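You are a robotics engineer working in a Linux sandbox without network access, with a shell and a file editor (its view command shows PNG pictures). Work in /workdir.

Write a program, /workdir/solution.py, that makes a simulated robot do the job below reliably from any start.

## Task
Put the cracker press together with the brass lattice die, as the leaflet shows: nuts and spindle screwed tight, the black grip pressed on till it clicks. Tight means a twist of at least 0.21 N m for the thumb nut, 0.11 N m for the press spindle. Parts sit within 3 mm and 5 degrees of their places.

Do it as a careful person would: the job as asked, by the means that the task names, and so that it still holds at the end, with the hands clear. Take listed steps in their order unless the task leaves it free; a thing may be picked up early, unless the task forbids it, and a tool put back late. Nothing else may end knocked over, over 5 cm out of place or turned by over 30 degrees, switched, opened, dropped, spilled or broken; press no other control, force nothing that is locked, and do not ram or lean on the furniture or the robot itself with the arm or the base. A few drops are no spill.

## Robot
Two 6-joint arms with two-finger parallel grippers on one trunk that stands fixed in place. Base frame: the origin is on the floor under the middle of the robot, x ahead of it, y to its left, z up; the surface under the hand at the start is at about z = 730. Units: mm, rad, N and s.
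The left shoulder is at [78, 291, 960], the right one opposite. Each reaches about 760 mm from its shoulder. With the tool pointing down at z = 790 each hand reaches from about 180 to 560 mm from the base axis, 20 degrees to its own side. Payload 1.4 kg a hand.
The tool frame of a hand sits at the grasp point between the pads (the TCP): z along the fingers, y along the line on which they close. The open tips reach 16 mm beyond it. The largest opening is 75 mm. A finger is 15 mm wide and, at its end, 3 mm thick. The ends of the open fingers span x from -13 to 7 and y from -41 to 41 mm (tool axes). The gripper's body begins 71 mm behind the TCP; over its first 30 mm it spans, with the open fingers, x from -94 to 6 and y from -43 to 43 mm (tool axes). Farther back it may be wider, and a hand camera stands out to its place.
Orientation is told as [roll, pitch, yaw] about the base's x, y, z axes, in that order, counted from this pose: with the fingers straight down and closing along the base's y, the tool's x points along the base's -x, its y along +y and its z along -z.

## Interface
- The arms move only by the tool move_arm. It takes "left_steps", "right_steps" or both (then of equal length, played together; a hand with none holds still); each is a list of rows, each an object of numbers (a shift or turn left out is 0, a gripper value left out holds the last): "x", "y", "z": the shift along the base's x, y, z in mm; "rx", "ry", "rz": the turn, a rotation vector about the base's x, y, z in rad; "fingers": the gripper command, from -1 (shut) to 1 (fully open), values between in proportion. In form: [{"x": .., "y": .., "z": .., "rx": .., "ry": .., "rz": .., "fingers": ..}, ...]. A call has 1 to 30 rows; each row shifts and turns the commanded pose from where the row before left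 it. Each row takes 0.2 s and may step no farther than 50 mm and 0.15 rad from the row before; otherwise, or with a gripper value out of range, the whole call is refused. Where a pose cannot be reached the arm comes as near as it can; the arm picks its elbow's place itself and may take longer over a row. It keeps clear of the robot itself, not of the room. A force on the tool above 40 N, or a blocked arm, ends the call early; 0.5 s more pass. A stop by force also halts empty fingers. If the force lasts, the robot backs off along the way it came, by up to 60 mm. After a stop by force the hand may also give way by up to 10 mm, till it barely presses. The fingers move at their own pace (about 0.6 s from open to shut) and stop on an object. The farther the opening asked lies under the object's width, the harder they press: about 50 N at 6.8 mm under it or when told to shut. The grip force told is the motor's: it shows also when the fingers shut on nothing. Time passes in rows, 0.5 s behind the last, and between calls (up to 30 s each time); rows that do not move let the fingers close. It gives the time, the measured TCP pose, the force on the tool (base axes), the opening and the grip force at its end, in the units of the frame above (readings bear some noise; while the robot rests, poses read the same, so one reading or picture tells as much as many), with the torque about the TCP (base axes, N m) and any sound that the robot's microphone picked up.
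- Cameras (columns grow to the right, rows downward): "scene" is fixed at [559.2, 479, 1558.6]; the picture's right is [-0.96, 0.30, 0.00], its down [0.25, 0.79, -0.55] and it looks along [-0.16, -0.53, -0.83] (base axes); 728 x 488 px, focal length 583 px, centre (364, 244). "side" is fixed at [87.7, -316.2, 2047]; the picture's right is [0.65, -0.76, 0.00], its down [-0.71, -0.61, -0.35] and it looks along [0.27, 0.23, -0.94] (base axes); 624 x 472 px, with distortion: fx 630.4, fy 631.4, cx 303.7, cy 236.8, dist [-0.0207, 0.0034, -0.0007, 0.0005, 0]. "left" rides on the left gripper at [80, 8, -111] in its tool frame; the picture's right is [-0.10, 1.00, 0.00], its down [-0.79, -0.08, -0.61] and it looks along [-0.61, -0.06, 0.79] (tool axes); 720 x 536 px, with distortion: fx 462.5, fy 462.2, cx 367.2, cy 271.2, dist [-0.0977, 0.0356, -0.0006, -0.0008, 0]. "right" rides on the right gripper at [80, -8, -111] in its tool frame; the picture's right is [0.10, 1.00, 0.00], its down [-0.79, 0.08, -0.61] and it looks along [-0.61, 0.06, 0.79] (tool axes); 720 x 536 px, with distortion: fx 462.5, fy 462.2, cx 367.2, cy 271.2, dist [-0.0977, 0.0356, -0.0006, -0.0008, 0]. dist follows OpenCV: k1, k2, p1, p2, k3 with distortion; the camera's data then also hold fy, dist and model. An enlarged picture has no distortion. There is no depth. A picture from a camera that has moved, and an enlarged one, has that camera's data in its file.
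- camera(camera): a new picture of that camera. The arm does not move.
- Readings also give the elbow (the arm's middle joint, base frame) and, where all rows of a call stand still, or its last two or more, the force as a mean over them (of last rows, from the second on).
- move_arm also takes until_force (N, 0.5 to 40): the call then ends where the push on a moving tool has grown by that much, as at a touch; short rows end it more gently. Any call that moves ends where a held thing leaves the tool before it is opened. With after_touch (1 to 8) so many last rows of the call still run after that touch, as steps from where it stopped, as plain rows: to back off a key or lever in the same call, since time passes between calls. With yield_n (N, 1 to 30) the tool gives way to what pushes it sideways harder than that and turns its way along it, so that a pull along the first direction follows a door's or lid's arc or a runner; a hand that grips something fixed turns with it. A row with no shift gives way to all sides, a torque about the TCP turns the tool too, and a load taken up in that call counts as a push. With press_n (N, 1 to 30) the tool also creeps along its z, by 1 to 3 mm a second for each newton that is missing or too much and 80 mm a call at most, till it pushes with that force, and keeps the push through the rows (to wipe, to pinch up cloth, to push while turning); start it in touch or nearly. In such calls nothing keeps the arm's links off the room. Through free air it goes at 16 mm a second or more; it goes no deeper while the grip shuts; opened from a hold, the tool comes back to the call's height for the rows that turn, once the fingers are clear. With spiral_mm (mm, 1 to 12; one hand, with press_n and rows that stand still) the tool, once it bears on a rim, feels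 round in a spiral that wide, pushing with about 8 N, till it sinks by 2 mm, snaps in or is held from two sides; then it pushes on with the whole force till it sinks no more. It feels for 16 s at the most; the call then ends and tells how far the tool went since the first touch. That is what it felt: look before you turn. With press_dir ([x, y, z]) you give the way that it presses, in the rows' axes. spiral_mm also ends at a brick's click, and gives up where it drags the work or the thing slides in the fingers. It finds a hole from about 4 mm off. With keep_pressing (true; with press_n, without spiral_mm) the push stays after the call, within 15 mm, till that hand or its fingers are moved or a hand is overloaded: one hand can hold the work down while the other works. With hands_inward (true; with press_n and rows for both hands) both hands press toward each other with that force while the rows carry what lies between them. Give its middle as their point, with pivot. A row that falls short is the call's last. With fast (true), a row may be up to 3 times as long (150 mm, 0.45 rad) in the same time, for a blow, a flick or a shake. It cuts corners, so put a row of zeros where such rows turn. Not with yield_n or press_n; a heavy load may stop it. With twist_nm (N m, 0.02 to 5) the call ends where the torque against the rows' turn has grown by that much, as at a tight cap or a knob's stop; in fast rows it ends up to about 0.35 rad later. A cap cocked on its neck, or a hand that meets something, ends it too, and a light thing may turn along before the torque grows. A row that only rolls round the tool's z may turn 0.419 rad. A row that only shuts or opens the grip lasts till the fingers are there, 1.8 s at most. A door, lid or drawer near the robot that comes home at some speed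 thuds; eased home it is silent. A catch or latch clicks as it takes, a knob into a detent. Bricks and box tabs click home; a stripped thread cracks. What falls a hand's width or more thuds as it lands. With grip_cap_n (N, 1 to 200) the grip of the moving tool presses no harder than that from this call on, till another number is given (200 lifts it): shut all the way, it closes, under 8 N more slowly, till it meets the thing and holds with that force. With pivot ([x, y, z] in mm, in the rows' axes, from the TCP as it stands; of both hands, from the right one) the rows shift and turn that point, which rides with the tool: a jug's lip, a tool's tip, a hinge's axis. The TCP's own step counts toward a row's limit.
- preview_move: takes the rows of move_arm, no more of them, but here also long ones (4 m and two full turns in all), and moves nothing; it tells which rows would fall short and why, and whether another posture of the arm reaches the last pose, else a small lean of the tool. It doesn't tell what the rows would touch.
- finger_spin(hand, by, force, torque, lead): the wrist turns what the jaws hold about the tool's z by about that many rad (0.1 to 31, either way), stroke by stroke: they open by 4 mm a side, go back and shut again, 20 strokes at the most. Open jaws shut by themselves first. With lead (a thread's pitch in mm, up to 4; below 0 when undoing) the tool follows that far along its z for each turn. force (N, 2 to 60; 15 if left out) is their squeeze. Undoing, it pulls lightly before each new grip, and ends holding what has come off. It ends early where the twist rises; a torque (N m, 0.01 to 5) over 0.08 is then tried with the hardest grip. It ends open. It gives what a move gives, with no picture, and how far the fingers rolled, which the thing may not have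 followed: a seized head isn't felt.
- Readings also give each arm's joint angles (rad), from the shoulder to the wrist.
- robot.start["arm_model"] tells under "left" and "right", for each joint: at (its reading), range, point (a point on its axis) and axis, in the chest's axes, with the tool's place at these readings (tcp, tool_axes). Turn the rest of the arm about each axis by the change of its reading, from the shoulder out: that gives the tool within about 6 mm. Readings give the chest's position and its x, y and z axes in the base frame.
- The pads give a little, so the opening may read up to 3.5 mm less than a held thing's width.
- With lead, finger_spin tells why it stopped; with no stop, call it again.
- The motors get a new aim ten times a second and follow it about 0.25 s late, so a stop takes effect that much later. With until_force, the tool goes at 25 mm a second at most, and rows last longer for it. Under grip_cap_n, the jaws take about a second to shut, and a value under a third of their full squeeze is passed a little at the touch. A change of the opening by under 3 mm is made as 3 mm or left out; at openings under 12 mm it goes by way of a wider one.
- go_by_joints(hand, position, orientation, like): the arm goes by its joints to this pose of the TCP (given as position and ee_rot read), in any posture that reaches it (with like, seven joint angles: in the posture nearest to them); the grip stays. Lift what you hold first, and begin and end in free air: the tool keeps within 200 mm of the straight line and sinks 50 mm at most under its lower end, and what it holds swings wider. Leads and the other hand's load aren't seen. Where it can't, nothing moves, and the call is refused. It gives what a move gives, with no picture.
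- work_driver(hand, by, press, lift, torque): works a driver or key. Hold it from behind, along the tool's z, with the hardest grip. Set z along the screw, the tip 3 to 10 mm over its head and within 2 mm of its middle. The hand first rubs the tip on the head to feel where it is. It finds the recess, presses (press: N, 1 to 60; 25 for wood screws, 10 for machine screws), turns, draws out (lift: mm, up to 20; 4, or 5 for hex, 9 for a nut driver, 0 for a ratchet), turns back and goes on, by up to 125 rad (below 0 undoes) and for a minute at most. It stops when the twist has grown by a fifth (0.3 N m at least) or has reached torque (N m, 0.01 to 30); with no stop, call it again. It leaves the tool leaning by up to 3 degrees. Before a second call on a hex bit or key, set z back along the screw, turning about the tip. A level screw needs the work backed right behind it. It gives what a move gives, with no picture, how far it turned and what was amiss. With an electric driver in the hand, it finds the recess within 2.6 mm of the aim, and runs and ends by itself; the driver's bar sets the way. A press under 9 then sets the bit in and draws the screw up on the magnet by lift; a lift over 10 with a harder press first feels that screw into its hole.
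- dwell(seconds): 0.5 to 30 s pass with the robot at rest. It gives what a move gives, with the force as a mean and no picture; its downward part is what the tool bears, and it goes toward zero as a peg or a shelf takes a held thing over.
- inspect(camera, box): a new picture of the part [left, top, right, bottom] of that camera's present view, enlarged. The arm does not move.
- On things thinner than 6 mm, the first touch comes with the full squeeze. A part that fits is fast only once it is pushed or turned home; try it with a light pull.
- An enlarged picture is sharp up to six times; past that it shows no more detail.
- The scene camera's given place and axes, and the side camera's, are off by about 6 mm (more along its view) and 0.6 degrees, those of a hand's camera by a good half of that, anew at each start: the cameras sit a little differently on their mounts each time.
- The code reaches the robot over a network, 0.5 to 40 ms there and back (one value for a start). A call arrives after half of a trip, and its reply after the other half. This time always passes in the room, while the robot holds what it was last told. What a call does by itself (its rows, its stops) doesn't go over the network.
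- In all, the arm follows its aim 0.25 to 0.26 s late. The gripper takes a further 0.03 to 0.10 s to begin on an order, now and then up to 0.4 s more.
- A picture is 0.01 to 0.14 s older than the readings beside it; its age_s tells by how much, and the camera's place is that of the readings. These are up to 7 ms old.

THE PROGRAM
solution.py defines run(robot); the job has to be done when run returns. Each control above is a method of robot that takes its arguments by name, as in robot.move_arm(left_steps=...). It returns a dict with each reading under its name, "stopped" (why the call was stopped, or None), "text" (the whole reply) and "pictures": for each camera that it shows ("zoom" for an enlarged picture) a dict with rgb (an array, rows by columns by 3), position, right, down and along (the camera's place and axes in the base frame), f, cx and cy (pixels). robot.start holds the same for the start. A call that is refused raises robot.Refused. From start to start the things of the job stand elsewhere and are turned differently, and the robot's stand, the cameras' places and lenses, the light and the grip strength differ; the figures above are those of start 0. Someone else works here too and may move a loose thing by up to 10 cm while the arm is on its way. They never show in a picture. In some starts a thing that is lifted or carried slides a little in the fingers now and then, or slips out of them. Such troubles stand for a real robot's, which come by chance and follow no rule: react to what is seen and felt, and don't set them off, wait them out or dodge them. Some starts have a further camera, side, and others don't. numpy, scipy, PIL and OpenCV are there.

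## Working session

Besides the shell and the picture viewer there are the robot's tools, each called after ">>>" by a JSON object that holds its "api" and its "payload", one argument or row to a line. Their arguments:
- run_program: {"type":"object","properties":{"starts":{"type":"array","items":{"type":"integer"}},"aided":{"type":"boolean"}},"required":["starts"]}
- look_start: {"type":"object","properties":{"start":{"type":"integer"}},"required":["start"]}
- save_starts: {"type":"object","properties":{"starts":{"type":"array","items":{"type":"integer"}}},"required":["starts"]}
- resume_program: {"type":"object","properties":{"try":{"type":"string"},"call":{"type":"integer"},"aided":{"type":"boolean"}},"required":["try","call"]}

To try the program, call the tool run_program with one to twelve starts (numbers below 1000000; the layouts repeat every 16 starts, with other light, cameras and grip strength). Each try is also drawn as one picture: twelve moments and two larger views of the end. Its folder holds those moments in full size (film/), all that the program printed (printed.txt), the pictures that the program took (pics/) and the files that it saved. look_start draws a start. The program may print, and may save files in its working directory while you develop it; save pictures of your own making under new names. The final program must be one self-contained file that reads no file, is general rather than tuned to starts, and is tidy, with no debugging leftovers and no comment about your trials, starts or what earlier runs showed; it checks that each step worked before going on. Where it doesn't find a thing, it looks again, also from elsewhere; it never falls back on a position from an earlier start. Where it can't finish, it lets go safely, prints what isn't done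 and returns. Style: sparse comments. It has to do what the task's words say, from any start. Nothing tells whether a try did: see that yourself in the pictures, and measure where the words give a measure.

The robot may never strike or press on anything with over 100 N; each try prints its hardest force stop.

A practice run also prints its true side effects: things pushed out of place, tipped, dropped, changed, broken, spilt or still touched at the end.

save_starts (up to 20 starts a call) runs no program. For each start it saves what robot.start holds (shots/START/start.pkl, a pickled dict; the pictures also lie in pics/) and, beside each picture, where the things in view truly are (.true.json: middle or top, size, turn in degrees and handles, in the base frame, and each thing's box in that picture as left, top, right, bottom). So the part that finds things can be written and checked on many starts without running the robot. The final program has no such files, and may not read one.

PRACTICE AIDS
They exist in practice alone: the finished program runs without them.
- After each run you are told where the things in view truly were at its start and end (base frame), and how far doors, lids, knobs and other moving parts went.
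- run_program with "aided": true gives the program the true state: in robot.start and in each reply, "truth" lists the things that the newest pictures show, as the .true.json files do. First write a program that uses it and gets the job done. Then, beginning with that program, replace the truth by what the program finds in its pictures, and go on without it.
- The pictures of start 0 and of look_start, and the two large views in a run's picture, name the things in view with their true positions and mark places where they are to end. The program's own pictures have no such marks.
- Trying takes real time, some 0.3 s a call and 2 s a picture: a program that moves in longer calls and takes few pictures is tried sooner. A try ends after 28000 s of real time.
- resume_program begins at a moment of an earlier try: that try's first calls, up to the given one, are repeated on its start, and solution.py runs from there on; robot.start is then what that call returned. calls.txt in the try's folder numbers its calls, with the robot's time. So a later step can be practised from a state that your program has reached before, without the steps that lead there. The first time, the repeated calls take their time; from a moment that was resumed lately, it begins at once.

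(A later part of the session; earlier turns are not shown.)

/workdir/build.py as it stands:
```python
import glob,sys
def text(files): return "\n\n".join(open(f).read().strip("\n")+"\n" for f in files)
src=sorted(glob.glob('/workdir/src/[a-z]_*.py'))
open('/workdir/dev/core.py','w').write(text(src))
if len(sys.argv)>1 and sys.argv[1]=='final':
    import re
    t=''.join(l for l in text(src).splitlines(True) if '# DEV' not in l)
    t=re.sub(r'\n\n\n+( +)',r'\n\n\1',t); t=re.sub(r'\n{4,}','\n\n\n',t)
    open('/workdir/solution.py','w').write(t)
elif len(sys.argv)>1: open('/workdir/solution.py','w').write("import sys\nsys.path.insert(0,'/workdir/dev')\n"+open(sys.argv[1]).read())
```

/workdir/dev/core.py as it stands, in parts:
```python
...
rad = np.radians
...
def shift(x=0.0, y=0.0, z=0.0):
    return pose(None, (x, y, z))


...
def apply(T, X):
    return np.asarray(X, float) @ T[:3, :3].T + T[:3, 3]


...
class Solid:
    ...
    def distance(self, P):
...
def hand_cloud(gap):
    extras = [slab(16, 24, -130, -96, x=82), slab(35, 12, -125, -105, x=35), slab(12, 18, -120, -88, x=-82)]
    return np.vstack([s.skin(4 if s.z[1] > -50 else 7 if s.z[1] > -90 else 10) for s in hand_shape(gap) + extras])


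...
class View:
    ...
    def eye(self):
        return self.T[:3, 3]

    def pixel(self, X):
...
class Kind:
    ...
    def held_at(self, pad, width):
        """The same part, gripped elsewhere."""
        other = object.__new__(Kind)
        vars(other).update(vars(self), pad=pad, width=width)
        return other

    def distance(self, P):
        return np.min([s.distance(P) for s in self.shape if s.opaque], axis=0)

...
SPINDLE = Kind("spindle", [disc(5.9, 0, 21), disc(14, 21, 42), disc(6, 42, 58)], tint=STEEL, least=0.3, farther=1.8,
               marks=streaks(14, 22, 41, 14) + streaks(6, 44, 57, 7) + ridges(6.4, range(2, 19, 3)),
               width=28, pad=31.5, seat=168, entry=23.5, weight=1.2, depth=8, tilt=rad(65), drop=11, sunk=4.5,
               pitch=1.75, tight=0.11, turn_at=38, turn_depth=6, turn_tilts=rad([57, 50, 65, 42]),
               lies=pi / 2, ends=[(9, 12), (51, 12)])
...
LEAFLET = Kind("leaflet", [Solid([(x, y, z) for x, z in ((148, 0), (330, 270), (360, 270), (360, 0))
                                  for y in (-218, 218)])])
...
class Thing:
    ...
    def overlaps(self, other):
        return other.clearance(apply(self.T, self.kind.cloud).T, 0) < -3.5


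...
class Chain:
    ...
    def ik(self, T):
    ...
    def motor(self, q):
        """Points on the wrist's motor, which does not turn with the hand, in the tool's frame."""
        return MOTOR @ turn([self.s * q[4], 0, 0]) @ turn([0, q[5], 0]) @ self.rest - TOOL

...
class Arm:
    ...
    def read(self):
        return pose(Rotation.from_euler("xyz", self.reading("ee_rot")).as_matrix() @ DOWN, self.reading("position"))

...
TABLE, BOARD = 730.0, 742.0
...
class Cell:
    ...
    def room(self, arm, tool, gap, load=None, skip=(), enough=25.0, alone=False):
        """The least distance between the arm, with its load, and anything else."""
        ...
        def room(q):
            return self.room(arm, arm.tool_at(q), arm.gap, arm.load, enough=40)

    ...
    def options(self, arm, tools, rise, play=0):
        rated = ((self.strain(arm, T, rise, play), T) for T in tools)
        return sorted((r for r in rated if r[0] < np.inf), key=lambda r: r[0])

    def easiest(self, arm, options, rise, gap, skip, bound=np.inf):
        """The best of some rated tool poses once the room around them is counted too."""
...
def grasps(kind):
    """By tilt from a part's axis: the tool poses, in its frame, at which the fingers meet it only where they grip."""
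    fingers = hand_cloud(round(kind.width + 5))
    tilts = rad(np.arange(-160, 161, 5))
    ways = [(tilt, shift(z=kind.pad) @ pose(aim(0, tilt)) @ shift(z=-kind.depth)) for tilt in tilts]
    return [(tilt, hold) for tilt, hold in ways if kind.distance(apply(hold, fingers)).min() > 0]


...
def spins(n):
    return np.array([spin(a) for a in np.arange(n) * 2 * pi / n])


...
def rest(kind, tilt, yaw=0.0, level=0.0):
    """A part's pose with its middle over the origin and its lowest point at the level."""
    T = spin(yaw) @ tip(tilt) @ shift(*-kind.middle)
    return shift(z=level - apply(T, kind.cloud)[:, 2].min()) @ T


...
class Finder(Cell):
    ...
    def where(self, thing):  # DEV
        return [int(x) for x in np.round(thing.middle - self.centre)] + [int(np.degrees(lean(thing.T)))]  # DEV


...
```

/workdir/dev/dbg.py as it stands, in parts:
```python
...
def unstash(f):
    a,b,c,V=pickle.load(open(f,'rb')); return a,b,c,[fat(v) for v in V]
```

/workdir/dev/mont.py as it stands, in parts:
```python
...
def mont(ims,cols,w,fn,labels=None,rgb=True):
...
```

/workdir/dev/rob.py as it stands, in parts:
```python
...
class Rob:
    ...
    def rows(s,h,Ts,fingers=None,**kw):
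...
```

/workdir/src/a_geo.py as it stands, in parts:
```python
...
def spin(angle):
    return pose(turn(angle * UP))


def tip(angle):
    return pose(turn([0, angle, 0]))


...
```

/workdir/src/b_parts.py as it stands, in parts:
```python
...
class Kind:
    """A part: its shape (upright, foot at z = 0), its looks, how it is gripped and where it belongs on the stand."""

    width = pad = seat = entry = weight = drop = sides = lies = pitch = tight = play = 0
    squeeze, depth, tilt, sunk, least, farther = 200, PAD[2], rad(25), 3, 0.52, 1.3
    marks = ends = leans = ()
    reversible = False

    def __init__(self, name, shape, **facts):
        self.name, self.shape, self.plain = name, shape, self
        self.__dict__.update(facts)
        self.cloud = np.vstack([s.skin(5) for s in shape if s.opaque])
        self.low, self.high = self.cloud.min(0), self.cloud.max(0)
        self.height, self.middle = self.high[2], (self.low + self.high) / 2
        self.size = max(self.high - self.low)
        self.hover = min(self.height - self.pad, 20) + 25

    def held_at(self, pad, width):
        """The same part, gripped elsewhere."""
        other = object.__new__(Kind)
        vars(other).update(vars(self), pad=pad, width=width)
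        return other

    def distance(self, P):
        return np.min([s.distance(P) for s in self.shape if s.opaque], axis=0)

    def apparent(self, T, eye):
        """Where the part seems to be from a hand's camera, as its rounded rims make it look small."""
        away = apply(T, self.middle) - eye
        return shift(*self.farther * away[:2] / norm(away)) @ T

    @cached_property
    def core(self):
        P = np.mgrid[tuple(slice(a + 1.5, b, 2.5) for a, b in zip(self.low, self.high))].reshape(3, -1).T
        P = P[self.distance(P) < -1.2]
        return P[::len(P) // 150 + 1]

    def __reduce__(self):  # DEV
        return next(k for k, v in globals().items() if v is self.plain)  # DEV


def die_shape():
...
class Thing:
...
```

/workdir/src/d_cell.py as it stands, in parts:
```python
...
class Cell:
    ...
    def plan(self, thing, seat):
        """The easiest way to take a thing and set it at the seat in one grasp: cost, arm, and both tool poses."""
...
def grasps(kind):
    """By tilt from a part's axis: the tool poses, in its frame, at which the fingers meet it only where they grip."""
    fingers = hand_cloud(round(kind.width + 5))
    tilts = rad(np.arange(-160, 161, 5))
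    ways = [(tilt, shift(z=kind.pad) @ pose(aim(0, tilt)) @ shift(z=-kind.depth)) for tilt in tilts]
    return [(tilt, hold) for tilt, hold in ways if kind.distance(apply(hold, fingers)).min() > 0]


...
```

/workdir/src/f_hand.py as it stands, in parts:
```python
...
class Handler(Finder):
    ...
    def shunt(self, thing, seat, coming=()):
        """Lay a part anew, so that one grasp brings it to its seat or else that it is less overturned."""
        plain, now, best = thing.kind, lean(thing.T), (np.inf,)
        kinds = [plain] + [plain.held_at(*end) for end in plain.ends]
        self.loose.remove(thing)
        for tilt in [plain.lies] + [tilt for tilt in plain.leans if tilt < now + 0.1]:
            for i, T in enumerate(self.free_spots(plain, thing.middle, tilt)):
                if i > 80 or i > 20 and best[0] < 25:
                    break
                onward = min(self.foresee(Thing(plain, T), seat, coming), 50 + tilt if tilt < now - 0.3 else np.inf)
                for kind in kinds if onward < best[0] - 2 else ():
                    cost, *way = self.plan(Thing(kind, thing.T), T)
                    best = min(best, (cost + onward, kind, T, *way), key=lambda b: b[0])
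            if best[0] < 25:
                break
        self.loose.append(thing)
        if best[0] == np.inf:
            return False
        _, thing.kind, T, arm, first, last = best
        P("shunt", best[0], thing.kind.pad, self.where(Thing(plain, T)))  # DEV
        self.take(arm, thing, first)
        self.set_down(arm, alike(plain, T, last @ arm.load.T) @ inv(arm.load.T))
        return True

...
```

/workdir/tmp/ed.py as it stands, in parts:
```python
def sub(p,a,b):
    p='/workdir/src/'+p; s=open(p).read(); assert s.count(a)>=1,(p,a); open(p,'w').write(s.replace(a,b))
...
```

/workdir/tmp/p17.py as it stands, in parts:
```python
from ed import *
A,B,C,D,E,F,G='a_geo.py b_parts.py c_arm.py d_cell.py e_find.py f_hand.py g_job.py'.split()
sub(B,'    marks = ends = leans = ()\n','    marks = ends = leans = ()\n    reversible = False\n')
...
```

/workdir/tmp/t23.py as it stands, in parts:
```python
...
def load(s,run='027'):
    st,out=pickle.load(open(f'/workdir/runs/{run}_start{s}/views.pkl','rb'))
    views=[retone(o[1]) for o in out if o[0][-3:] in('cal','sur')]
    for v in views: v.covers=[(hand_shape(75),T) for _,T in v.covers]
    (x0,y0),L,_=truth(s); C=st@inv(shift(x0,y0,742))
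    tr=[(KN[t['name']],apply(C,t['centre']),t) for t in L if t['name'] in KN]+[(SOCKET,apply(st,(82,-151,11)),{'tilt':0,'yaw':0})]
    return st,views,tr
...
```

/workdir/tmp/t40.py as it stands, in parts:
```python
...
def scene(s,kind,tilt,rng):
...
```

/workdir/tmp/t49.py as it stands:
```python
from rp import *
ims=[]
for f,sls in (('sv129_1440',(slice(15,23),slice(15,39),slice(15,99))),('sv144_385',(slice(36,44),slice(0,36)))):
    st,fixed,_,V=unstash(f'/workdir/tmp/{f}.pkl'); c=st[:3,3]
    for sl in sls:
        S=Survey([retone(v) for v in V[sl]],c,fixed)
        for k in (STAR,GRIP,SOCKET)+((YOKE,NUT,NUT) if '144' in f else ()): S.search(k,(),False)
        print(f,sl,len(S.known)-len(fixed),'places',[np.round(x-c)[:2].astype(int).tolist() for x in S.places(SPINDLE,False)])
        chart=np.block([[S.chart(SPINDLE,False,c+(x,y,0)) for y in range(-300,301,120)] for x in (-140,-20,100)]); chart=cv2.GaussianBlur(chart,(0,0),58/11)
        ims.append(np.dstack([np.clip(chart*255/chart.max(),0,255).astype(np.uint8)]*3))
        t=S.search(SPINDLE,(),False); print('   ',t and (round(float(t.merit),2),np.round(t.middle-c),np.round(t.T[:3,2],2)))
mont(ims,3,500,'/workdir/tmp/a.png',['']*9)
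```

```bash
cd /workdir/tmp; cat > t51.py <<'EOF'
from t40 import *
def spun2(kind,T,hold):
    tools = T @ spins(kind.sides or 48) @ hold
    lowest = tools[:, 2, 3] + 80 * tools[:, 2, 0] - 111 * tools[:, 2, 2]
    return tools[(abs(tools[:, 2, 1]) < LIM) & (tools[:, 2, 2] < 0.3) & (lowest > TABLE)]
def takeable(j,th):
    best=(np.inf,)
    for kind in [th.kind]+[th.kind.held_at(*e) for e in th.kind.ends]:
        for arm,(tilt,hold) in itertools.product(j.arms,grasps(kind)):
            a,first=j.easiest(arm,j.options(arm,spun2(kind,th.T,hold),kind.hover),kind.hover,kind.width+10,[th],best[0])
            if first is not None: best=(a,kind.pad,np.degrees(np.arcsin(first[2,1])))
    return '   --    ' if best[0]==np.inf else '%3.0f/%2.0f/%3.0f'%best
for s in map(int,sys.argv[1].split(',')):
  j,th=scene(s,SPINDLE,pi/2,np.random.default_rng(1)); L=list(j.loose)
  for y in map(float,sys.argv[2].split(',')):
   for LIM in (0.28,0.6,0.75):
    out=[]; t0=time.time()
    for yaw in map(float,sys.argv[3].split(',')):
        for x in np.arange(150,100,-.5):
            T=shift(*j.centre+(x,y,0))@rest(SPINDLE,pi/2,rad(yaw))
            if LEAFLET.distance(apply(T,SPINDLE.cloud)-j.centre).min()>0: break
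        th.T=T; j.loose=[t for t in L if t is th or not t.overlaps(th)]
        out.append(takeable(j,th))
    print(s,np.round(j.centre[:2]),y,LIM,' | '.join(out),'cpu',round(time.time()-t0),flush=True)
EOF
(timeout 400 python3 t51.py 33 -80,-150,0,80 90,103,120,150,180,30,60,75 > o1.txt & timeout 400 python3 t51.py 32 -80,-150,0,80 90,103,120,150,180,30,60,75 > o2.txt; wait); cat o1.txt o2.txt
```

```text
33 [489.  26.] -80.0 0.28    --     |    --     |    --     |    --     |    --     |   0/ 9/  0 |   1/ 9/  0 |   3/ 9/ -8 cpu 1
33 [489.  26.] -80.0 0.6    --     |    --     |   8/51/-22 |    --     |    --     |   0/ 9/  0 |   1/ 9/  0 |   3/ 9/ -8 cpu 3
33 [489.  26.] -80.0 0.75    --     |    --     |   8/51/-22 |    --     |    --     |   0/ 9/  0 |   1/ 9/  0 |   3/ 9/ -8 cpu 4
33 [489.  26.] -150.0 0.28    --     |    --     |   4/51/-15 |   3/32/  8 |   0/32/  0 |   1/32/  0 |   1/ 9/  0 |   3/ 9/ -8 cpu 1
33 [489.  26.] -150.0 0.6    --     |   6/51/-22 |   4/51/-15 |   3/32/  8 |   0/32/  0 |   1/32/  0 |   1/ 9/  0 |   3/ 9/ -8 cpu 3
33 [489.  26.] -150.0 0.75    --     |   6/51/-22 |   4/51/-15 |   3/32/  8 |   0/32/  0 |   1/32/  0 |   1/ 9/  0 |   3/ 9/ -8 cpu 3
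33 [489.  26.] 0.0 0.28    --     |   4/51/  8 |   1/51/  0 |    --     |    --     |    --     |   2/ 9/  0 |   5/ 9/ -8 cpu 2
33 [489.  26.] 0.0 0.6    --     |   4/51/  8 |   1/51/  0 |    --     |    --     |    --     |   2/ 9/  0 |   5/ 9/ -8 cpu 3
33 [489.  26.] 0.0 0.75    --     |   4/51/  8 |   1/51/  0 |    --     |    --     |    --     |   2/ 9/  0 |   5/ 9/ -8 cpu 6
33 [489.  26.] 80.0 0.28    --     |   4/51/  8 |   1/51/  0 |   0/32/  0 |    --     |    --     |   6/ 9/ 15 |    --     cpu 1
33 [489.  26.] 80.0 0.6    --     |   4/51/  8 |   1/51/  0 |   0/32/  0 |    --     |    --     |   6/ 9/ 15 |   6/ 9/ 23 cpu 2
33 [489.  26.] 80.0 0.75    --     |   4/51/  8 |   1/51/  0 |   0/32/  0 |    --     |    --     |   6/ 9/ 15 |   6/ 9/ 23 cpu 4
32 [488. -68.] -80.0 0.28    --     |   5/51/-15 |   4/51/-15 |    --     |   3/32/  8 |   0/ 9/  0 |   1/ 9/  0 |   3/ 9/ -8 cpu 1
32 [488. -68.] -80.0 0.6    --     |   5/51/-15 |   4/51/-15 |    --     |   3/32/  8 |   0/ 9/  0 |   1/ 9/  0 |   3/ 9/ -8 cpu 4
32 [488. -68.] -80.0 0.75    --     |   5/51/-15 |   4/51/-15 |    --     |   3/32/  8 |   0/ 9/  0 |   1/ 9/  0 |   3/ 9/ -8 cpu 5
32 [488. -68.] -150.0 0.28    --     |   4/51/-15 |   4/51/ -8 |   1/32/  8 |   0/32/  0 |   1/32/  0 |   1/ 9/  0 |   3/ 9/ -8 cpu 3
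32 [488. -68.] -150.0 0.6    --     |   4/51/-15 |   4/51/ -8 |   1/32/  8 |   0/32/  0 |   1/32/  0 |   1/ 9/  0 |   3/ 9/ -8 cpu 3
32 [488. -68.] -150.0 0.75    --     |   4/51/-15 |   4/51/ -8 |   1/32/  8 |   0/32/  0 |   1/32/  0 |   1/ 9/  0 |   3/ 9/ -8 cpu 3
32 [488. -68.] 0.0 0.28    --     |   5/51/ 15 |   2/51/  0 |    --     |    --     |    --     |   1/ 9/  0 |   3/ 9/ -8 cpu 3
32 [488. -68.] 0.0 0.6    --     |   5/51/ 15 |   2/51/  0 |    --     |    --     |    --     |   1/ 9/  0 |   3/ 9/ -8 cpu 5
32 [488. -68.] 0.0 0.75    --     |   5/51/ 15 |   2/51/  0 |    --     |    --     |    --     |   1/ 9/  0 |   3/ 9/ -8 cpu 5
32 [488. -68.] 80.0 0.28    --     |   4/51/  8 |   1/51/  0 |   1/32/  0 |    --     |    --     |    --     |   4/ 9/-15 cpu 2
32 [488. -68.] 80.0 0.6    --     |   4/51/  8 |   1/51/  0 |   1/32/  0 |    --     |    --     |    --     |   4/ 9/-15 cpu 3
32 [488. -68.] 80.0 0.75    --     |   4/51/  8 |   1/51/  0 |   1/32/  0 |    --     |    --     |    --     |   4/ 9/-15 cpu 5
```

View /workdir/runs/059_start129/film/11_2725s.png

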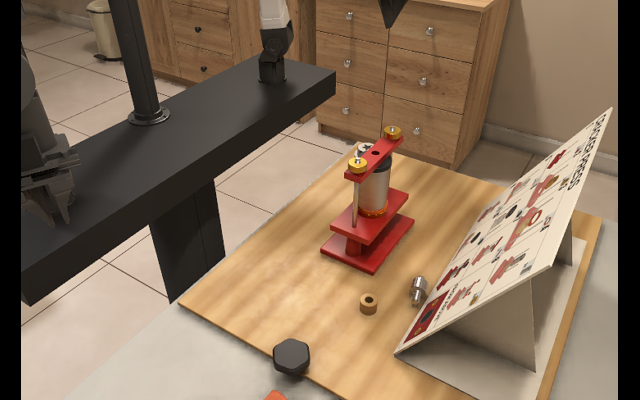

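```bash
cd /workdir; cp -r src src_bak12; cd tmp; cat > p18.py <<'EOF'
from ed import *
sub('b_parts.py','''    reversible = False
''','''    reversible = lengthwise = False
''')
sub('b_parts.py','''    def held_at(self, pad, width):
        """The same part, gripped elsewhere."""
        other = object.__new__(Kind)
        vars(other).update(vars(self), pad=pad, width=width)
        return other
''','''    @cached_property
    def holds(self):
        """The same part in every way to grip it: as usual, near an end, or from end to end."""
        ways = [dict(pad=pad, width=width) for pad, width in self.ends]
        ways += [dict(pad=self.height / 2, width=self.height, lengthwise=True)] * (self.height < 62 and not self.sides)
        kinds = [object.__new__(Kind) for _ in ways]
        for kind, way in zip(kinds, ways):
            vars(kind).update(vars(self), **way)
        return [self, *kinds]
''')
sub('f_hand.py','''        kinds = [plain] + [plain.held_at(*end) for end in plain.ends]
''','')
sub('f_hand.py','''                for kind in kinds if onward < best[0] - 2 else ():
                    cost, *way = self.plan(Thing(kind, thing.T), T)
                    best = min(best, (cost + onward, kind, T, *way), key=lambda b: b[0])
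''','''                for kind in plain.holds if onward < best[0] - 2 else ():
                    cost, *way = self.plan(Thing(kind, thing.T), T)
                    best = min(best, (cost + onward + 8 * kind.lengthwise, kind, T, *way), key=lambda b: b[0])
''')
sub('d_cell.py','''    tilts = rad(np.arange(-160, 161, 5))
''','''    tilts = rad(np.arange(-160, 161, 5))
    if kind.lengthwise:
        return [(kind.tilt, shift(z=kind.pad) @ tip(pi / 2) @ spin(a) @ shift(z=-kind.depth)) for a in (pi / 2, -pi / 2)]
''')
EOF
cat ed.py; grep -n "def tip" -A4 ../src/a_geo.py; grep -n "def aim" -A8 ../src/a_geo.py; grep -n "def hand_shape" -A22 ../src/*.py; grep -n held_at ../src/*.py
```

```text
def sub(p,a,b):
    p='/workdir/src/'+p; s=open(p).read(); assert s.count(a)>=1,(p,a); open(p,'w').write(s.replace(a,b))
def cut(f,a,b,new):
    s=open('/workdir/src/'+f).read(); i=s.index(a); j=s.index(b,i); open('/workdir/src/'+f,'w').write(s[:i]+new+s[j:])
55:def tip(angle):
56-    return pose(turn([0, angle, 0]))
57-
58-
59-def apply(T, X):
82:def aim(heading, tilt):
83-    """Tool axes: fingers closing level, tilted from straight down toward the heading."""
84-    return turn(heading * UP) @ turn([0, -tilt, 0]) @ DOWN
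85-
86-
87-def lean(T):
88-    return np.arccos(np.clip(T[2, 2], -1, 1))
89-
90-
../src/a_geo.py:229:def hand_shape(gap):
../src/a_geo.py-230-    levels = [(16, 3.3, (5, -4)), (11, 4, (7, -9)), (-5, 6.7, (7, -24)),
../src/a_geo.py-231-              (-42, 20.5, (7, -59)), (-55, 25, (7, -94)), (-68, 25, (7, -94))]
../src/a_geo.py-232-    pieces = [[(x, y, z) for z, thick, xs in piece for x in xs for y in (0, thick if x > -70 else 16)]
../src/a_geo.py-233-              for piece in (levels[:3], levels[2:4], levels[3:])]
../src/a_geo.py-234-    fingers = [Solid([(x, s * (gap / 2 + y), z) for x, y, z in piece]) for piece in pieces for s in (1, -1)]
../src/a_geo.py-235-    return fingers + [slab(50, 43, -88, -60, x=-44), disc(30, -180, -88, x=-44)]
../src/a_geo.py-236-
../src/a_geo.py-237-
../src/a_geo.py-238-@lru_cache(maxsize=None)
../src/a_geo.py-239-def hand_cloud(gap):
../src/a_geo.py-240-    extras = [slab(16, 24, -130, -96, x=82), slab(35, 12, -125, -105, x=35), slab(12, 18, -120, -88, x=-82)]
../src/a_geo.py-241-    return np.vstack([s.skin(4 if s.z[1] > -50 else 7 if s.z[1] > -90 else 10) for s in hand_shape(gap) + extras])
../src/a_geo.py-242-
../src/a_geo.py-243-
../src/a_geo.py-244-# ---------------------------------------------------------------- pictures
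../src/a_geo.py-245-
../src/a_geo.py-246-
../src/a_geo.py-247-class View:
../src/a_geo.py-248-    def __init__(self, picture, T=None):
../src/a_geo.py-249-        self.rgb = picture["rgb"]
../src/a_geo.py-250-        self.h, self.w = self.rgb.shape[:2]
../src/a_geo.py-251-        axes = np.array([picture[k] for k in ("right", "down", "along")]).T
../src/b_parts.py:28:    def held_at(self, pad, width):
../src/f_hand.py:248:        kinds = [plain] + [plain.held_at(*end) for end in plain.ends]
```

```bash
cd /workdir/tmp; sed -i 's/def holds(self):/def variants(self):/; s/in plain.holds if/in plain.variants if/' p18.py; python3 - <<'EOF'
s=open('p18.py').read()
s=s.replace('''    if kind.lengthwise:
        return [(kind.tilt, shift(z=kind.pad) @ tip(pi / 2) @ spin(a) @ shift(z=-kind.depth)) for a in (pi / 2, -pi / 2)]
''','''    if kind.lengthwise:
        across = shift(z=kind.pad) @ tip(pi / 2) @ shift(z=-kind.depth)
        return [(kind.tilt, across @ spin(a)) for a in (pi / 2, -pi / 2)]
''')
open('p18.py','w').write(s)
EOF
python3 p18.py; cd ..; python3 build.py; cd tmp; sed -i 's/\[th.kind\]+\[th.kind.held_at(\*e) for e in th.kind.ends\]/th.kind.variants/; s/for LIM in (0.28,0.6,0.75)/for LIM in (0.28,)/' t51.py
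(timeout 400 python3 t51.py 33,39 -200,-150,-80,-40,0,40,80,150 90,103,120,150,180,30,60,75 > o1.txt & timeout 400 python3 t51.py 32,36 -200,-150,-80,-40,0,40,80,150 90,103,120,150,180,30,60,75 > o2.txt; wait); cat o1.txt o2.txt
```

```text
33 [489.  26.] -200.0 0.28   1/29/  0 |   0/29/  0 |   1/29/  0 |   1/32/  0 |   0/51/  0 |   0/ 9/  0 |   1/ 9/  0 |   3/ 9/ -8 cpu 1
33 [489.  26.] -150.0 0.28   1/29/  0 |    --     |   4/51/-15 |   3/32/  8 |   0/32/  0 |   1/32/  0 |   1/ 9/  0 |   3/ 9/ -8 cpu 1
33 [489.  26.] -80.0 0.28    --     |    --     |    --     |    --     |    --     |   0/ 9/  0 |   1/ 9/  0 |   3/ 9/ -8 cpu 1
33 [489.  26.] -40.0 0.28    --     |   4/51/  8 |   2/51/ -8 |    --     |    --     |   1/ 9/  7 |   1/ 9/  0 |   3/ 9/ -8 cpu 1
33 [489.  26.] 0.0 0.28    --     |   4/51/  8 |   1/51/  0 |    --     |    --     |    --     |   2/ 9/  0 |   5/ 9/ -8 cpu 1
33 [489.  26.] 40.0 0.28    --     |   4/51/  8 |   1/51/  0 |   1/32/ -8 |    --     |    --     |   4/ 9/  7 |   4/ 9/ -8 cpu 1
33 [489.  26.] 80.0 0.28    --     |   4/51/  8 |   1/51/  0 |   0/32/  0 |    --     |    --     |   6/ 9/ 15 |  10/29/  0 cpu 1
33 [489.  26.] 150.0 0.28   1/29/  0 |   4/51/  8 |   1/51/  0 |   0/51/  0 |   0/51/  0 |   2/32/ -8 |   4/ 9/ 15 |   4/ 9/ 15 cpu 1
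39 [547. -78.] -200.0 0.28   1/29/  0 |   1/29/  0 |   1/29/  0 |   1/32/  0 |   0/51/  0 |   0/ 9/  0 |   2/ 9/ -8 |   5/ 9/-15 cpu 1
39 [547. -78.] -150.0 0.28   1/29/  0 |    --     |    --     |    --     |   0/32/  0 |   1/32/ -8 |   2/ 9/ -8 |   4/ 9/-15 cpu 1
39 [547. -78.] -80.0 0.28    --     |    --     |    --     |    --     |    --     |   1/ 9/  7 |   1/ 9/ -8 |   4/ 9/-15 cpu 1
39 [547. -78.] -40.0 0.28    --     |    --     |    --     |    --     |    --     |   2/ 9/  7 |   1/ 9/ -8 |   4/ 9/-15 cpu 1
39 [547. -78.] 0.0 0.28    --     |    --     |    --     |    --     |    --     |    --     |   6/ 9/  0 |    --     cpu 1
39 [547. -78.] 40.0 0.28    --     |    --     |   5/51/ 15 |   4/32/ -8 |    --     |    --     |    --     |    --     cpu 1
39 [547. -78.] 80.0 0.28    --     |    --     |   2/51/ 15 |   1/51/ -8 |    --     |    --     |    --     |    --     cpu 1
39 [547. -78.] 150.0 0.28   2/29/  0 |   5/51/ 15 |   1/51/  8 |   0/51/  0 |   0/51/  0 |    --     |    --     |  10/29/  0 cpu 1
32 [488. -68.] -200.0 0.28   1/29/  0 |   0/29/  0 |   1/29/  0 |   1/32/  0 |   0/51/  0 |   0/ 9/  0 |   1/ 9/  0 |   3/ 9/ -8 cpu 2
32 [488. -68.] -150.0 0.28   1/29/  0 |   4/51/-15 |   4/51/ -8 |   1/32/  8 |   0/32/  0 |   1/32/  0 |   1/ 9/  0 |   3/ 9/ -8 cpu 2
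32 [488. -68.] -80.0 0.28    --     |   5/51/-15 |   4/51/-15 |    --     |   3/32/  8 |   0/ 9/  0 |   1/ 9/  0 |   3/ 9/ -8 cpu 1
32 [488. -68.] -40.0 0.28    --     |    --     |   6/51/-15 |    --     |    --     |   1/ 9/  7 |   1/ 9/  0 |   3/ 9/ -8 cpu 1
32 [488. -68.] 0.0 0.28    --     |   5/51/ 15 |   2/51/  0 |    --     |    --     |    --     |   1/ 9/  0 |   3/ 9/ -8 cpu 1
32 [488. -68.] 40.0 0.28    --     |   4/51/  8 |   1/51/  0 |   1/32/ -8 |    --     |    --     |   2/ 9/  7 |   3/ 9/ -8 cpu 1
32 [488. -68.] 80.0 0.28    --     |   4/51/  8 |   1/51/  0 |   1/32/  0 |    --     |    --     |    --     |   4/ 9/-15 cpu 1
32 [488. -68.] 150.0 0.28   1/29/  0 |   4/51/  8 |   1/51/  0 |   0/51/  0 |   0/51/  0 |   3/ 9/-15 |    --     |   6/ 9/ -8 cpu 1
36 [496. -94.] -200.0 0.28   1/29/  0 |   0/29/  0 |   1/29/  0 |   1/32/  0 |   0/51/  0 |   0/ 9/  0 |   1/ 9/  0 |   3/ 9/ -8 cpu 2
36 [496. -94.] -150.0 0.28   1/29/  0 |   4/51/-15 |   4/51/ -8 |   1/32/  8 |   0/32/  0 |   1/32/  0 |   1/ 9/  0 |   3/ 9/ -8 cpu 2
36 [496. -94.] -80.0 0.28    --     |   6/51/-15 |   4/51/-15 |    --     |   4/32/  8 |   0/ 9/  0 |   1/ 9/  0 |   3/ 9/ -8 cpu 2
36 [496. -94.] -40.0 0.28    --     |    --     |   6/51/-15 |    --     |    --     |   1/ 9/  7 |   1/ 9/  0 |   3/ 9/ -8 cpu 2
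36 [496. -94.] 0.0 0.28    --     |   5/51/ 15 |   2/51/  0 |    --     |    --     |    --     |   1/ 9/  0 |   3/ 9/ -8 cpu 1
36 [496. -94.] 40.0 0.28    --     |   4/51/  8 |   1/51/  0 |   2/32/ -8 |    --     |    --     |   2/ 9/  7 |   3/ 9/ -8 cpu 1
36 [496. -94.] 80.0 0.28    --     |   4/51/  8 |   1/51/  0 |   1/32/  0 |    --     |    --     |    --     |   4/ 9/-15 cpu 1
36 [496. -94.] 150.0 0.28   1/29/  0 |   4/51/  8 |   1/51/  0 |   0/51/  0 |   0/51/  0 |   3/ 9/-15 |    --     |   5/ 9/ -8 cpu 1
```

```bash
cd /workdir/tmp; cat > t52.py <<'EOF'
from t40 import *
s,x,y,yaw=int(sys.argv[1]),*map(float,sys.argv[2:5])
j,th=scene(s,SPINDLE,pi/2,np.random.default_rng(1))
th.T=shift(*j.centre+(x,y,0))@rest(SPINDLE,pi/2,rad(yaw)); j.loose=[t for t in j.loose if t is th or not t.overlaps(th)]
print([(t.kind.name,j.where(t)) for t in j.loose]); rows=[]
for kind in SPINDLE.variants:
  for arm,(tilt,hold) in itertools.product(j.arms,grasps(kind)):
    tools=th.T@spins(48)@hold
    tools=tools[(abs(tools[:,2,1])<0.62)&(tools[:,2,2]<0.3)]
    for c,tool in j.options(arm,tools,kind.hover):
        worst=[]
        for z in (0,20,45):
            P_=np.vstack([hand_cloud(round(kind.width+10)),arm.chain.motor(arm.chain.ik(shift(z=z)@tool))]); W=apply(shift(z=z)@tool,P_)
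            r=j.room(arm,shift(z=z)@tool,kind.width+10,skip=[th],enough=12,alone=True)
            d=[(t.kind.distance(apply(inv(t.T),W)),t) for t in j.things if t is not th]; dd_,t=min(d,key=lambda e:e[0].min())
            worst.append((round(r,1),z,t.kind.name,round(dd_.min(),1),P_[dd_.argmin()].round().tolist()))
        rows.append((min(worst),arm.side,kind.pad,round(np.degrees(tilt)),round(np.degrees(np.arcsin(tool[2,1]))),round(c,1)))
rows.sort(key=lambda r:-r[0][0]); print(len(rows))
for r in rows[:25]: print(r)
EOF
python3 t52.py 33 134 -80 103 > o1.txt & python3 t52.py 33 139 -30 90 > o2.txt; wait; cat o1.txt o2.txt
```

```text
[('star die', [-135, 240, 17, 0]), ('grip', [37, -303, 15, 0]), ('socket', [80, -150, 11, 0]), ('spindle', [134, -80, 14, 90])]
406
((np.float64(3.8), 0, 'leaflet', np.float64(3.8), [-4.0, -37.0, 16.0]), 'right', np.float64(29.0), 65, 0, np.float64(0.4))
((np.float64(3.3), 0, 'press stand', np.float64(3.3), [66.0, 24.0, -96.0]), 'right', np.float64(29.0), 65, 0, np.float64(2.7))
((np.float64(2.3), 0, 'yoke', np.float64(2.3), [-41.0, 28.0, -194.0]), 'right', np.float64(29.0), 65, 0, np.float64(0.3))
((np.float64(1.2), 0, 'leaflet', np.float64(1.2), [-4.0, 14.0, 16.0]), 'right', 9, -80, 23, np.float64(5.3))
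((np.float64(1.2), 0, 'leaflet', np.float64(1.2), [5.0, 14.0, 16.0]), 'right', 9, -75, 23, np.float64(5.5))
((np.float64(0.9), 0, 'leaflet', np.float64(0.9), [-4.0, 14.0, 16.0]), 'right', 9, -85, 23, np.float64(5.1))
((np.float64(0.9), 0, 'leaflet', np.float64(0.9), [5.0, -14.0, 16.0]), 'right', 9, 135, -22, np.float64(5.2))
((np.float64(0.8), 0, 'leaflet', np.float64(0.8), [5.0, 14.0, 16.0]), 'right', 9, -70, 23, np.float64(6.0))
((np.float64(0.7), 0, 'leaflet', np.float64(0.7), [-4.0, 14.0, 16.0]), 'right', 9, -90, 23, np.float64(5.0))
((np.float64(0.6), 0, 'leaflet', np.float64(0.6), [-4.0, 14.0, 16.0]), 'right', 9, -95, 23, np.float64(4.9))
((np.float64(0.5), 0, 'leaflet', np.float64(0.5), [-4.0, 14.0, 16.0]), 'right', 9, -105, 23, np.float64(4.8))
((np.float64(0.5), 0, 'leaflet', np.float64(0.5), [-4.0, 14.0, 16.0]), 'right', 9, -100, 23, np.float64(4.9))
((np.float64(0.1), 0, 'leaflet', np.float64(0.1), [5.0, -14.0, 16.0]), 'right', 9, 110, -22, np.float64(4.4))
((np.float64(-1.7), 0, 'thumb nut', np.float64(-1.7), [-58.0, 36.0, -198.0]), 'right', 51, 100, -22, np.float64(4.9))
((np.float64(-1.8), 0, 'leaflet', np.float64(-1.8), [-94.0, 43.0, -60.0]), 'right', 9, -110, 23, np.float64(4.9))
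((np.float64(-10.4), 0, 'leaflet', np.float64(-10.4), [-94.0, 43.0, -60.0]), 'right', 9, -115, 23, np.float64(5.1))
((np.float64(-11.6), 0, 'collar', np.float64(-4.3), [-49.0, -48.0, -182.0]), 'left', 51, -50, 15, np.float64(2.4))
((np.float64(-13.5), 0, 'leaflet', np.float64(6.7), [5.0, 14.0, 16.0]), 'left', 51, -45, 8, np.float64(2.8))
((np.float64(-14.0), 0, 'leaflet', np.float64(-14.0), [-94.0, 43.0, -60.0]), 'right', 9, -120, 23, np.float64(5.9))
((np.float64(-19.9), 0, 'leaflet', np.float64(6.7), [5.0, 14.0, 16.0]), 'left', 51, -40, 8, np.float64(1.5))
((np.float64(-21.3), 0, 'collar', np.float64(-3.1), [-53.0, -52.0, -189.0]), 'left', 51, -45, 15, np.float64(2.3))
((np.float64(-23.6), 0, 'leaflet', np.float64(-2.8), [5.0, 22.0, 16.0]), 'left', 31.5, -40, 8, np.float64(2.7))
((np.float64(-28.2), 0, 'yoke', np.float64(-4.5), [-66.0, -30.0, -205.0]), 'left', 51, -45, 23, np.float64(3.7))
((np.float64(-62.2), 0, 'leaflet', np.float64(-3.1), [66.0, -24.0, -96.0]), 'right', 9, 140, -22, np.float64(5.5))
((np.float64(-70.2), 0, 'leaflet', np.float64(-3.1), [66.0, -24.0, -96.0]), 'right', 9, 145, -22, np.float64(6.5))
[('star die', [-135, 240, 17, 0]), ('grip', [37, -303, 15, 0]), ('socket', [80, -150, 11, 0]), ('spindle', [139, -30, 14, 90])]
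376
((np.float64(0.4), 0, 'leaflet', np.float64(0.5), [-4.0, -14.0, 16.0]), 'left', 51, 85, -22, np.float64(7.1))
((np.float64(0.2), 0, 'leaflet', np.float64(0.2), [-4.0, -14.0, 16.0]), 'left', 51, 80, -22, np.float64(6.5))
((np.float64(0.1), 0, 'leaflet', np.float64(0.1), [-4.0, 14.0, 16.0]), 'right', 9, -105, 23, np.float64(7.4))
((np.float64(0.1), 0, 'leaflet', np.float64(0.1), [-4.0, -14.0, 16.0]), 'left', 51, 75, -22, np.float64(6.2))
((np.float64(-0.0), 0, 'leaflet', np.float64(-0.0), [-4.0, 14.0, 16.0]), 'right', 9, -110, 23, np.float64(6.9))
((np.float64(-0.0), 0, 'leaflet', np.float64(-0.0), [-4.0, -14.0, 16.0]), 'left', 51, 70, -22, np.float64(6.0))
((np.float64(-0.1), 0, 'leaflet', np.float64(-0.1), [-4.0, 14.0, 16.0]), 'right', 9, -115, 23, np.float64(6.7))
((np.float64(-0.1), 0, 'leaflet', np.float64(-0.1), [-4.0, -14.0, 16.0]), 'left', 51, 60, -22, np.float64(5.9))
((np.float64(-0.1), 0, 'leaflet', np.float64(-0.1), [-4.0, -14.0, 16.0]), 'left', 51, 65, -22, np.float64(5.9))
((np.float64(-0.3), 0, 'leaflet', np.float64(-0.3), [5.0, -14.0, 16.0]), 'right', 9, 110, -22, np.float64(4.9))
((np.float64(-0.3), 0, 'leaflet', np.float64(-0.3), [5.0, -14.0, 16.0]), 'right', 9, 135, -22, np.float64(4.3))
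((np.float64(-0.3), 0, 'leaflet', np.float64(-0.3), [5.0, 14.0, 16.0]), 'left', 51, -45, 23, np.float64(4.3))
((np.float64(-0.6), 0, 'socket', np.float64(-0.6), [-77.0, -43.0, -66.0]), 'right', 9, -120, 23, np.float64(6.5))
((np.float64(-0.8), 0, 'leaflet', np.float64(-0.8), [-4.0, 14.0, 16.0]), 'right', 9, -115, 15, np.float64(5.8))
((np.float64(-0.8), 0, 'leaflet', np.float64(-0.8), [-4.0, 14.0, 16.0]), 'right', 9, -110, 15, np.float64(6.5))
((np.float64(-0.8), 0, 'leaflet', np.float64(-0.8), [-4.0, -14.0, 16.0]), 'left', 51, 65, -15, np.float64(5.1))
((np.float64(-1.0), 0, 'leaflet', np.float64(-1.0), [5.0, -14.0, 16.0]), 'right', 9, 135, -15, np.float64(3.0))
((np.float64(-1.0), 0, 'leaflet', np.float64(-1.0), [5.0, 14.0, 16.0]), 'left', 51, -45, 15, np.float64(3.1))
((np.float64(-1.1), 0, 'leaflet', np.float64(-1.1), [5.0, -14.0, 16.0]), 'right', 9, 130, -15, np.float64(3.4))
((np.float64(-1.1), 0, 'leaflet', np.float64(-1.1), [5.0, 14.0, 16.0]), 'left', 51, -50, 15, np.float64(3.7))
((np.float64(-1.2), 0, 'leaflet', np.float64(-1.2), [5.0, -14.0, 16.0]), 'right', 9, 125, -15, np.float64(5.2))
((np.float64(-4.0), 0, 'leaflet', np.float64(-4.0), [-94.0, 43.0, -60.0]), 'right', 9, -120, 15, np.float64(5.4))
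((np.float64(-4.0), 0, 'leaflet', np.float64(-4.0), [-94.0, -43.0, -60.0]), 'left', 51, 60, -15, np.float64(4.8))
((np.float64(-11.6), 0, 'leaflet', np.float64(-11.6), [-94.0, 43.0, -60.0]), 'right', 9, -125, 15, np.float64(5.2))
((np.float64(-11.6), 0, 'leaflet', np.float64(-11.6), [-94.0, -43.0, -60.0]), 'left', 51, 55, -15, np.float64(4.6))
```

```bash
cd /workdir/tmp; python3 t49.py; python3 - <<'EOF'
import json,glob
for s in (1,0):
    f=sorted(glob.glob(f'/workdir/shots/{s}/pics/*scene*.true.json'))[0]
    d=json.load(open(f)); d=d if isinstance(d,list) else d.get('things',d)
    for t in d:
        if any(k in t['name'] for k in ('leaf','stand','board','sheet')): print(t)
EOF
cat rp.py; cat ../runs/055_start116/solution.py 2>/dev/null | head -60; sed -n 835,875p ../runs/059_start129/calls.txt | cut -c1-170
```

```text
sv129_1440 slice(15, 23, None) 3 places [[130, -68], [-2, -290], [135, 300], [122, -172], [-38, 302], [-180, 205]]
    (0.31, array([135., -80.,  14.]), array([-0.24,  0.97,  0.  ]))
sv129_1440 slice(15, 39, None) 3 places [[130, -65], [115, 298], [2, 300], [-2, -292], [-35, 300], [-200, -270]]
    (0.46, array([136., -80.,  14.]), array([-0.24,  0.97,  0.  ]))
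sv129_1440 slice(15, 99, None) 3 places [[128, -65], [-5, -292], [-200, -282], [128, 295], [-65, 298], [-200, -12]]
    (0.43, array([136., -80.,  14.]), array([-0.23,  0.97,  0.  ]))
sv144_385 slice(36, 44, None) 6 places [[125, -108], [-108, -295], [35, -300], [95, -300], [-5, -300], [130, 145]]
    (0.36, array([ 131., -120.,   14.]), array([-0.61,  0.79,  0.  ]))
sv144_385 slice(0, 36, None) 5 places [[125, -110], [140, 295], [-100, -230], [-110, -292], [-200, -25], [-200, 228]]
    (0.46, array([ 131., -119.,   14.]), array([-0.69,  0.72,  0.  ]))
{'name': 'press stand', 'centre': [485.0, 25.0, 847.0], 'size': [170.0, 110.0, 210.0], 'yaw': -90.0, 'tilt': 0, 'foot_top_z': [742.0, 951.0], 'box': [266, 138, 340, 309]}
{'name': 'plywood work board', 'centre': [570.0, 25.0, 747.0], 'size': [610.0, 550.0, 34.0], 'yaw': -90.0, 'tilt': 0, 'foot_top_z': [730.0, 764.0], 'box': [23, 138, 450, 467]}
{'name': 'press stand', 'centre': [485.0, -75.0, 847.0], 'size': [170.0, 110.0, 210.0], 'yaw': -90.0, 'tilt': 0, 'foot_top_z': [742.0, 951.0], 'box': [259, 122, 347, 286]}
{'name': 'plywood work board', 'centre': [570.0, -75.0, 747.0], 'size': [610.0, 550.0, 34.0], 'yaw': -90.0, 'tilt': 0, 'foot_top_z': [730.0, 764.0], 'box': [84, 98, 478, 488]}
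{'name': 'leaflet', 'centre': [734.0, -75.0, 875.0], 'size': [420.0, 193.0, 265.0], 'yaw': -90.0, 'tilt': 0, 'foot_top_z': [742.0, 1007.0], 'box': [41, 67, 235, 416]}
import os; os.environ['OPENBLAS_NUM_THREADS']='1'
import sys; sys.path.insert(0,'/workdir/dev')
from dbg import *
import json
cv2.setNumThreads(1); core.P=lambda *a:0
class Fake:
    def __init__(s,start): s.start=start
def replay(run,n,centre):
    start=pickle.load(open(f'/workdir/shots/{n}/start.pkl','rb')); job=Job(Fake(start))
    job.stand=shift(*centre,742); job.centre=job.stand[:3,3].copy(); job.fixed=[Thing(FRAME,job.stand),Thing(LEAFLET,job.stand)]
    on={}
    for a in job.arms: a.find_fingers(start['pictures'][a.side]); on[a.side]=inv(a.read)@View(start['pictures'][a.side]).T
    d=f'/workdir/runs/{run}_start{n}/pics/'
    calls={int(l.split()[0]):l.split() for l in open(d+'../calls.txt')}
    pics=sorted((int(os.path.basename(f).split('_')[0]),f) for f in glob.glob(d+'*_left.json')+glob.glob(d+'*_right.json'))
    def view(f,gap=60):
        p=json.load(open(f)); p['rgb']=cv2.imread(f[:-4]+'png')[...,::-1].copy(); a=job.arms['right' in f]; q=a.q
        T=View(p).T@inv(on[a.side]); job.now[a.side+'_position']=T[:3,3]; job.now[a.side+'_ee_rot']=Rotation.from_matrix(T[:3,:3]@DOWN.T).as_euler('xyz'); job.now[a.side+'_finger_gap']=gap
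        o=job.other(a); To=o.chain.fk(PARK); job.now[o.side+'_position']=To[:3,3]; job.now[o.side+'_ee_rot']=Rotation.from_matrix(To[:3,:3]@DOWN.T).as_euler('xyz')
        a.age(abs(a.q-q)+.1); return a,a.view_of(p)
    return job,pics,view,calls
import sys
sys.path.insert(0,'/workdir/dev')
import os; os.environ['OPENBLAS_NUM_THREADS']='1'
from dbg import *
import traceback
def run(robot):
    cv2.setNumThreads(1); spy=Spy(robot,1377); job=Job(spy)
    try:
        job.stand=shift(489,-79,742); job.centre=job.stand[:3,3].copy()
        job.fixed=[Thing(FRAME,job.stand),Thing(LEAFLET,job.stand)]+[Thing(k,job.seat(k)) for k in (DIE,RING,BARREL,PISTON,COLLAR,YOKE,SPINDLE)]+[Thing(NUT,job.seat(NUT,y)) for y in (ROD,-ROD)]
        for a in job.arms:
            a.resync(); a.fingers(75); a.find_fingers(job.call('camera',camera=a.side)['pictures'][a.side])
        job.survey([v for a in job.arms for v in job.calibrate(a)])
        job.skip=17; job.work()
    except Exception: P(traceback.format_exc()); print(traceback.format_exc()[-400:])
    P('END',spy.n,job.now['time_s'],time.process_time())
835 1412.4 s camera
836 1414.5 s move_arm
837 1414.5 s camera
838 1416.7 s move_arm
839 1416.7 s camera
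840 1420.1 s move_arm
841 1423.5 s move_arm
842 1423.5 s camera
843 1425.5 s move_arm
844 1425.5 s camera
845 1427.6 s move_arm
846 1427.6 s camera
847 1429.4 s move_arm
848 1429.4 s camera
849 1433.4 s move_arm
850 1433.4 s camera
851 1437.1 s move_arm
852 1437.1 s camera
853 1439.4 s move_arm
854 1439.4 s camera
855 1440.8 s go_by_joints
856 1441.5 s move_arm
857 1445.1 s move_arm
858 1445.1 s camera
859 1446.1 s move_arm
860 1447.4 s move_arm
861 1448.1 s move_arm
862 1448.8 s move_arm
863 1449.5 s move_arm
864 1450.2 s move_arm
865 1450.2 s camera
866 1451.0 s move_arm
867 1451.9 s move_arm
868 1453.8 s move_arm
869 1453.8 s camera
870 1459.1 s move_arm
871 1460.0 s move_arm
872 1464.0 s move_arm
873 1467.2 s move_arm
874 1467.2 s camera
875 1470.4 s move_arm
```

```bash
cd /workdir/tmp; python3 - <<'EOF'
import json,glob
for s in range(16):
    L={}
    for f in sorted(glob.glob(f'/workdir/shots/{s}/pics/*.true.json')):
        d=json.load(open(f)); d=d if isinstance(d,list) else d.get('things',d)
        L.update({t['name']:t for t in d})
    if 'leaflet' in L: print(s,[L['leaflet']['centre'][i]-L['press stand']['centre'][i] for i in (0,1)],L['leaflet']['size'],L['leaflet']['yaw'],end='; ')
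EOF
cat > t53.py <<'EOF'
from rp import *
ims=[]
for f,p in (('sv129_1440',(135,-80,14)),('sv144_385',(131,-120,14))):
    st,fixed,_,V=unstash(f'/workdir/tmp/{f}.pkl'); c=st[:3,3]; X=c+p; o=[]
    for v in V:
        u=v.pixel(X[None])[0]
        if 70<u[0]<v.w-70 and 60<u[1]<v.h-200 and norm(v.eye-X)<400: o.append((abs(v.eye[1]-X[1])/norm(v.eye-X),v,u))
    o.sort(key=lambda e:-e[0])
    for _,v,u in o[:1]+o[len(o)//2:len(o)//2+1]+o[-1:]:
        x,y=u.astype(int); ims.append(cv2.resize(v.rgb[max(y-70,0):y+60,max(x-80,0):x+80],None,fx=3,fy=3,interpolation=cv2.INTER_CUBIC))
mont(ims,3,480,'/workdir/tmp/a.png',['']*9)
EOF
python3 t53.py
```

```text
0 [249.0, 0.0] [420.0, 193.0, 265.0] -90.0; 9 [249.0, 0.0] [420.0, 193.0, 265.0] -90.0; 10 [249.0, 0.0] [420.0, 193.0, 265.0] -90.0; 13 [249.0, 0.0] [420.0, 193.0, 265.0] -90.0; 
```

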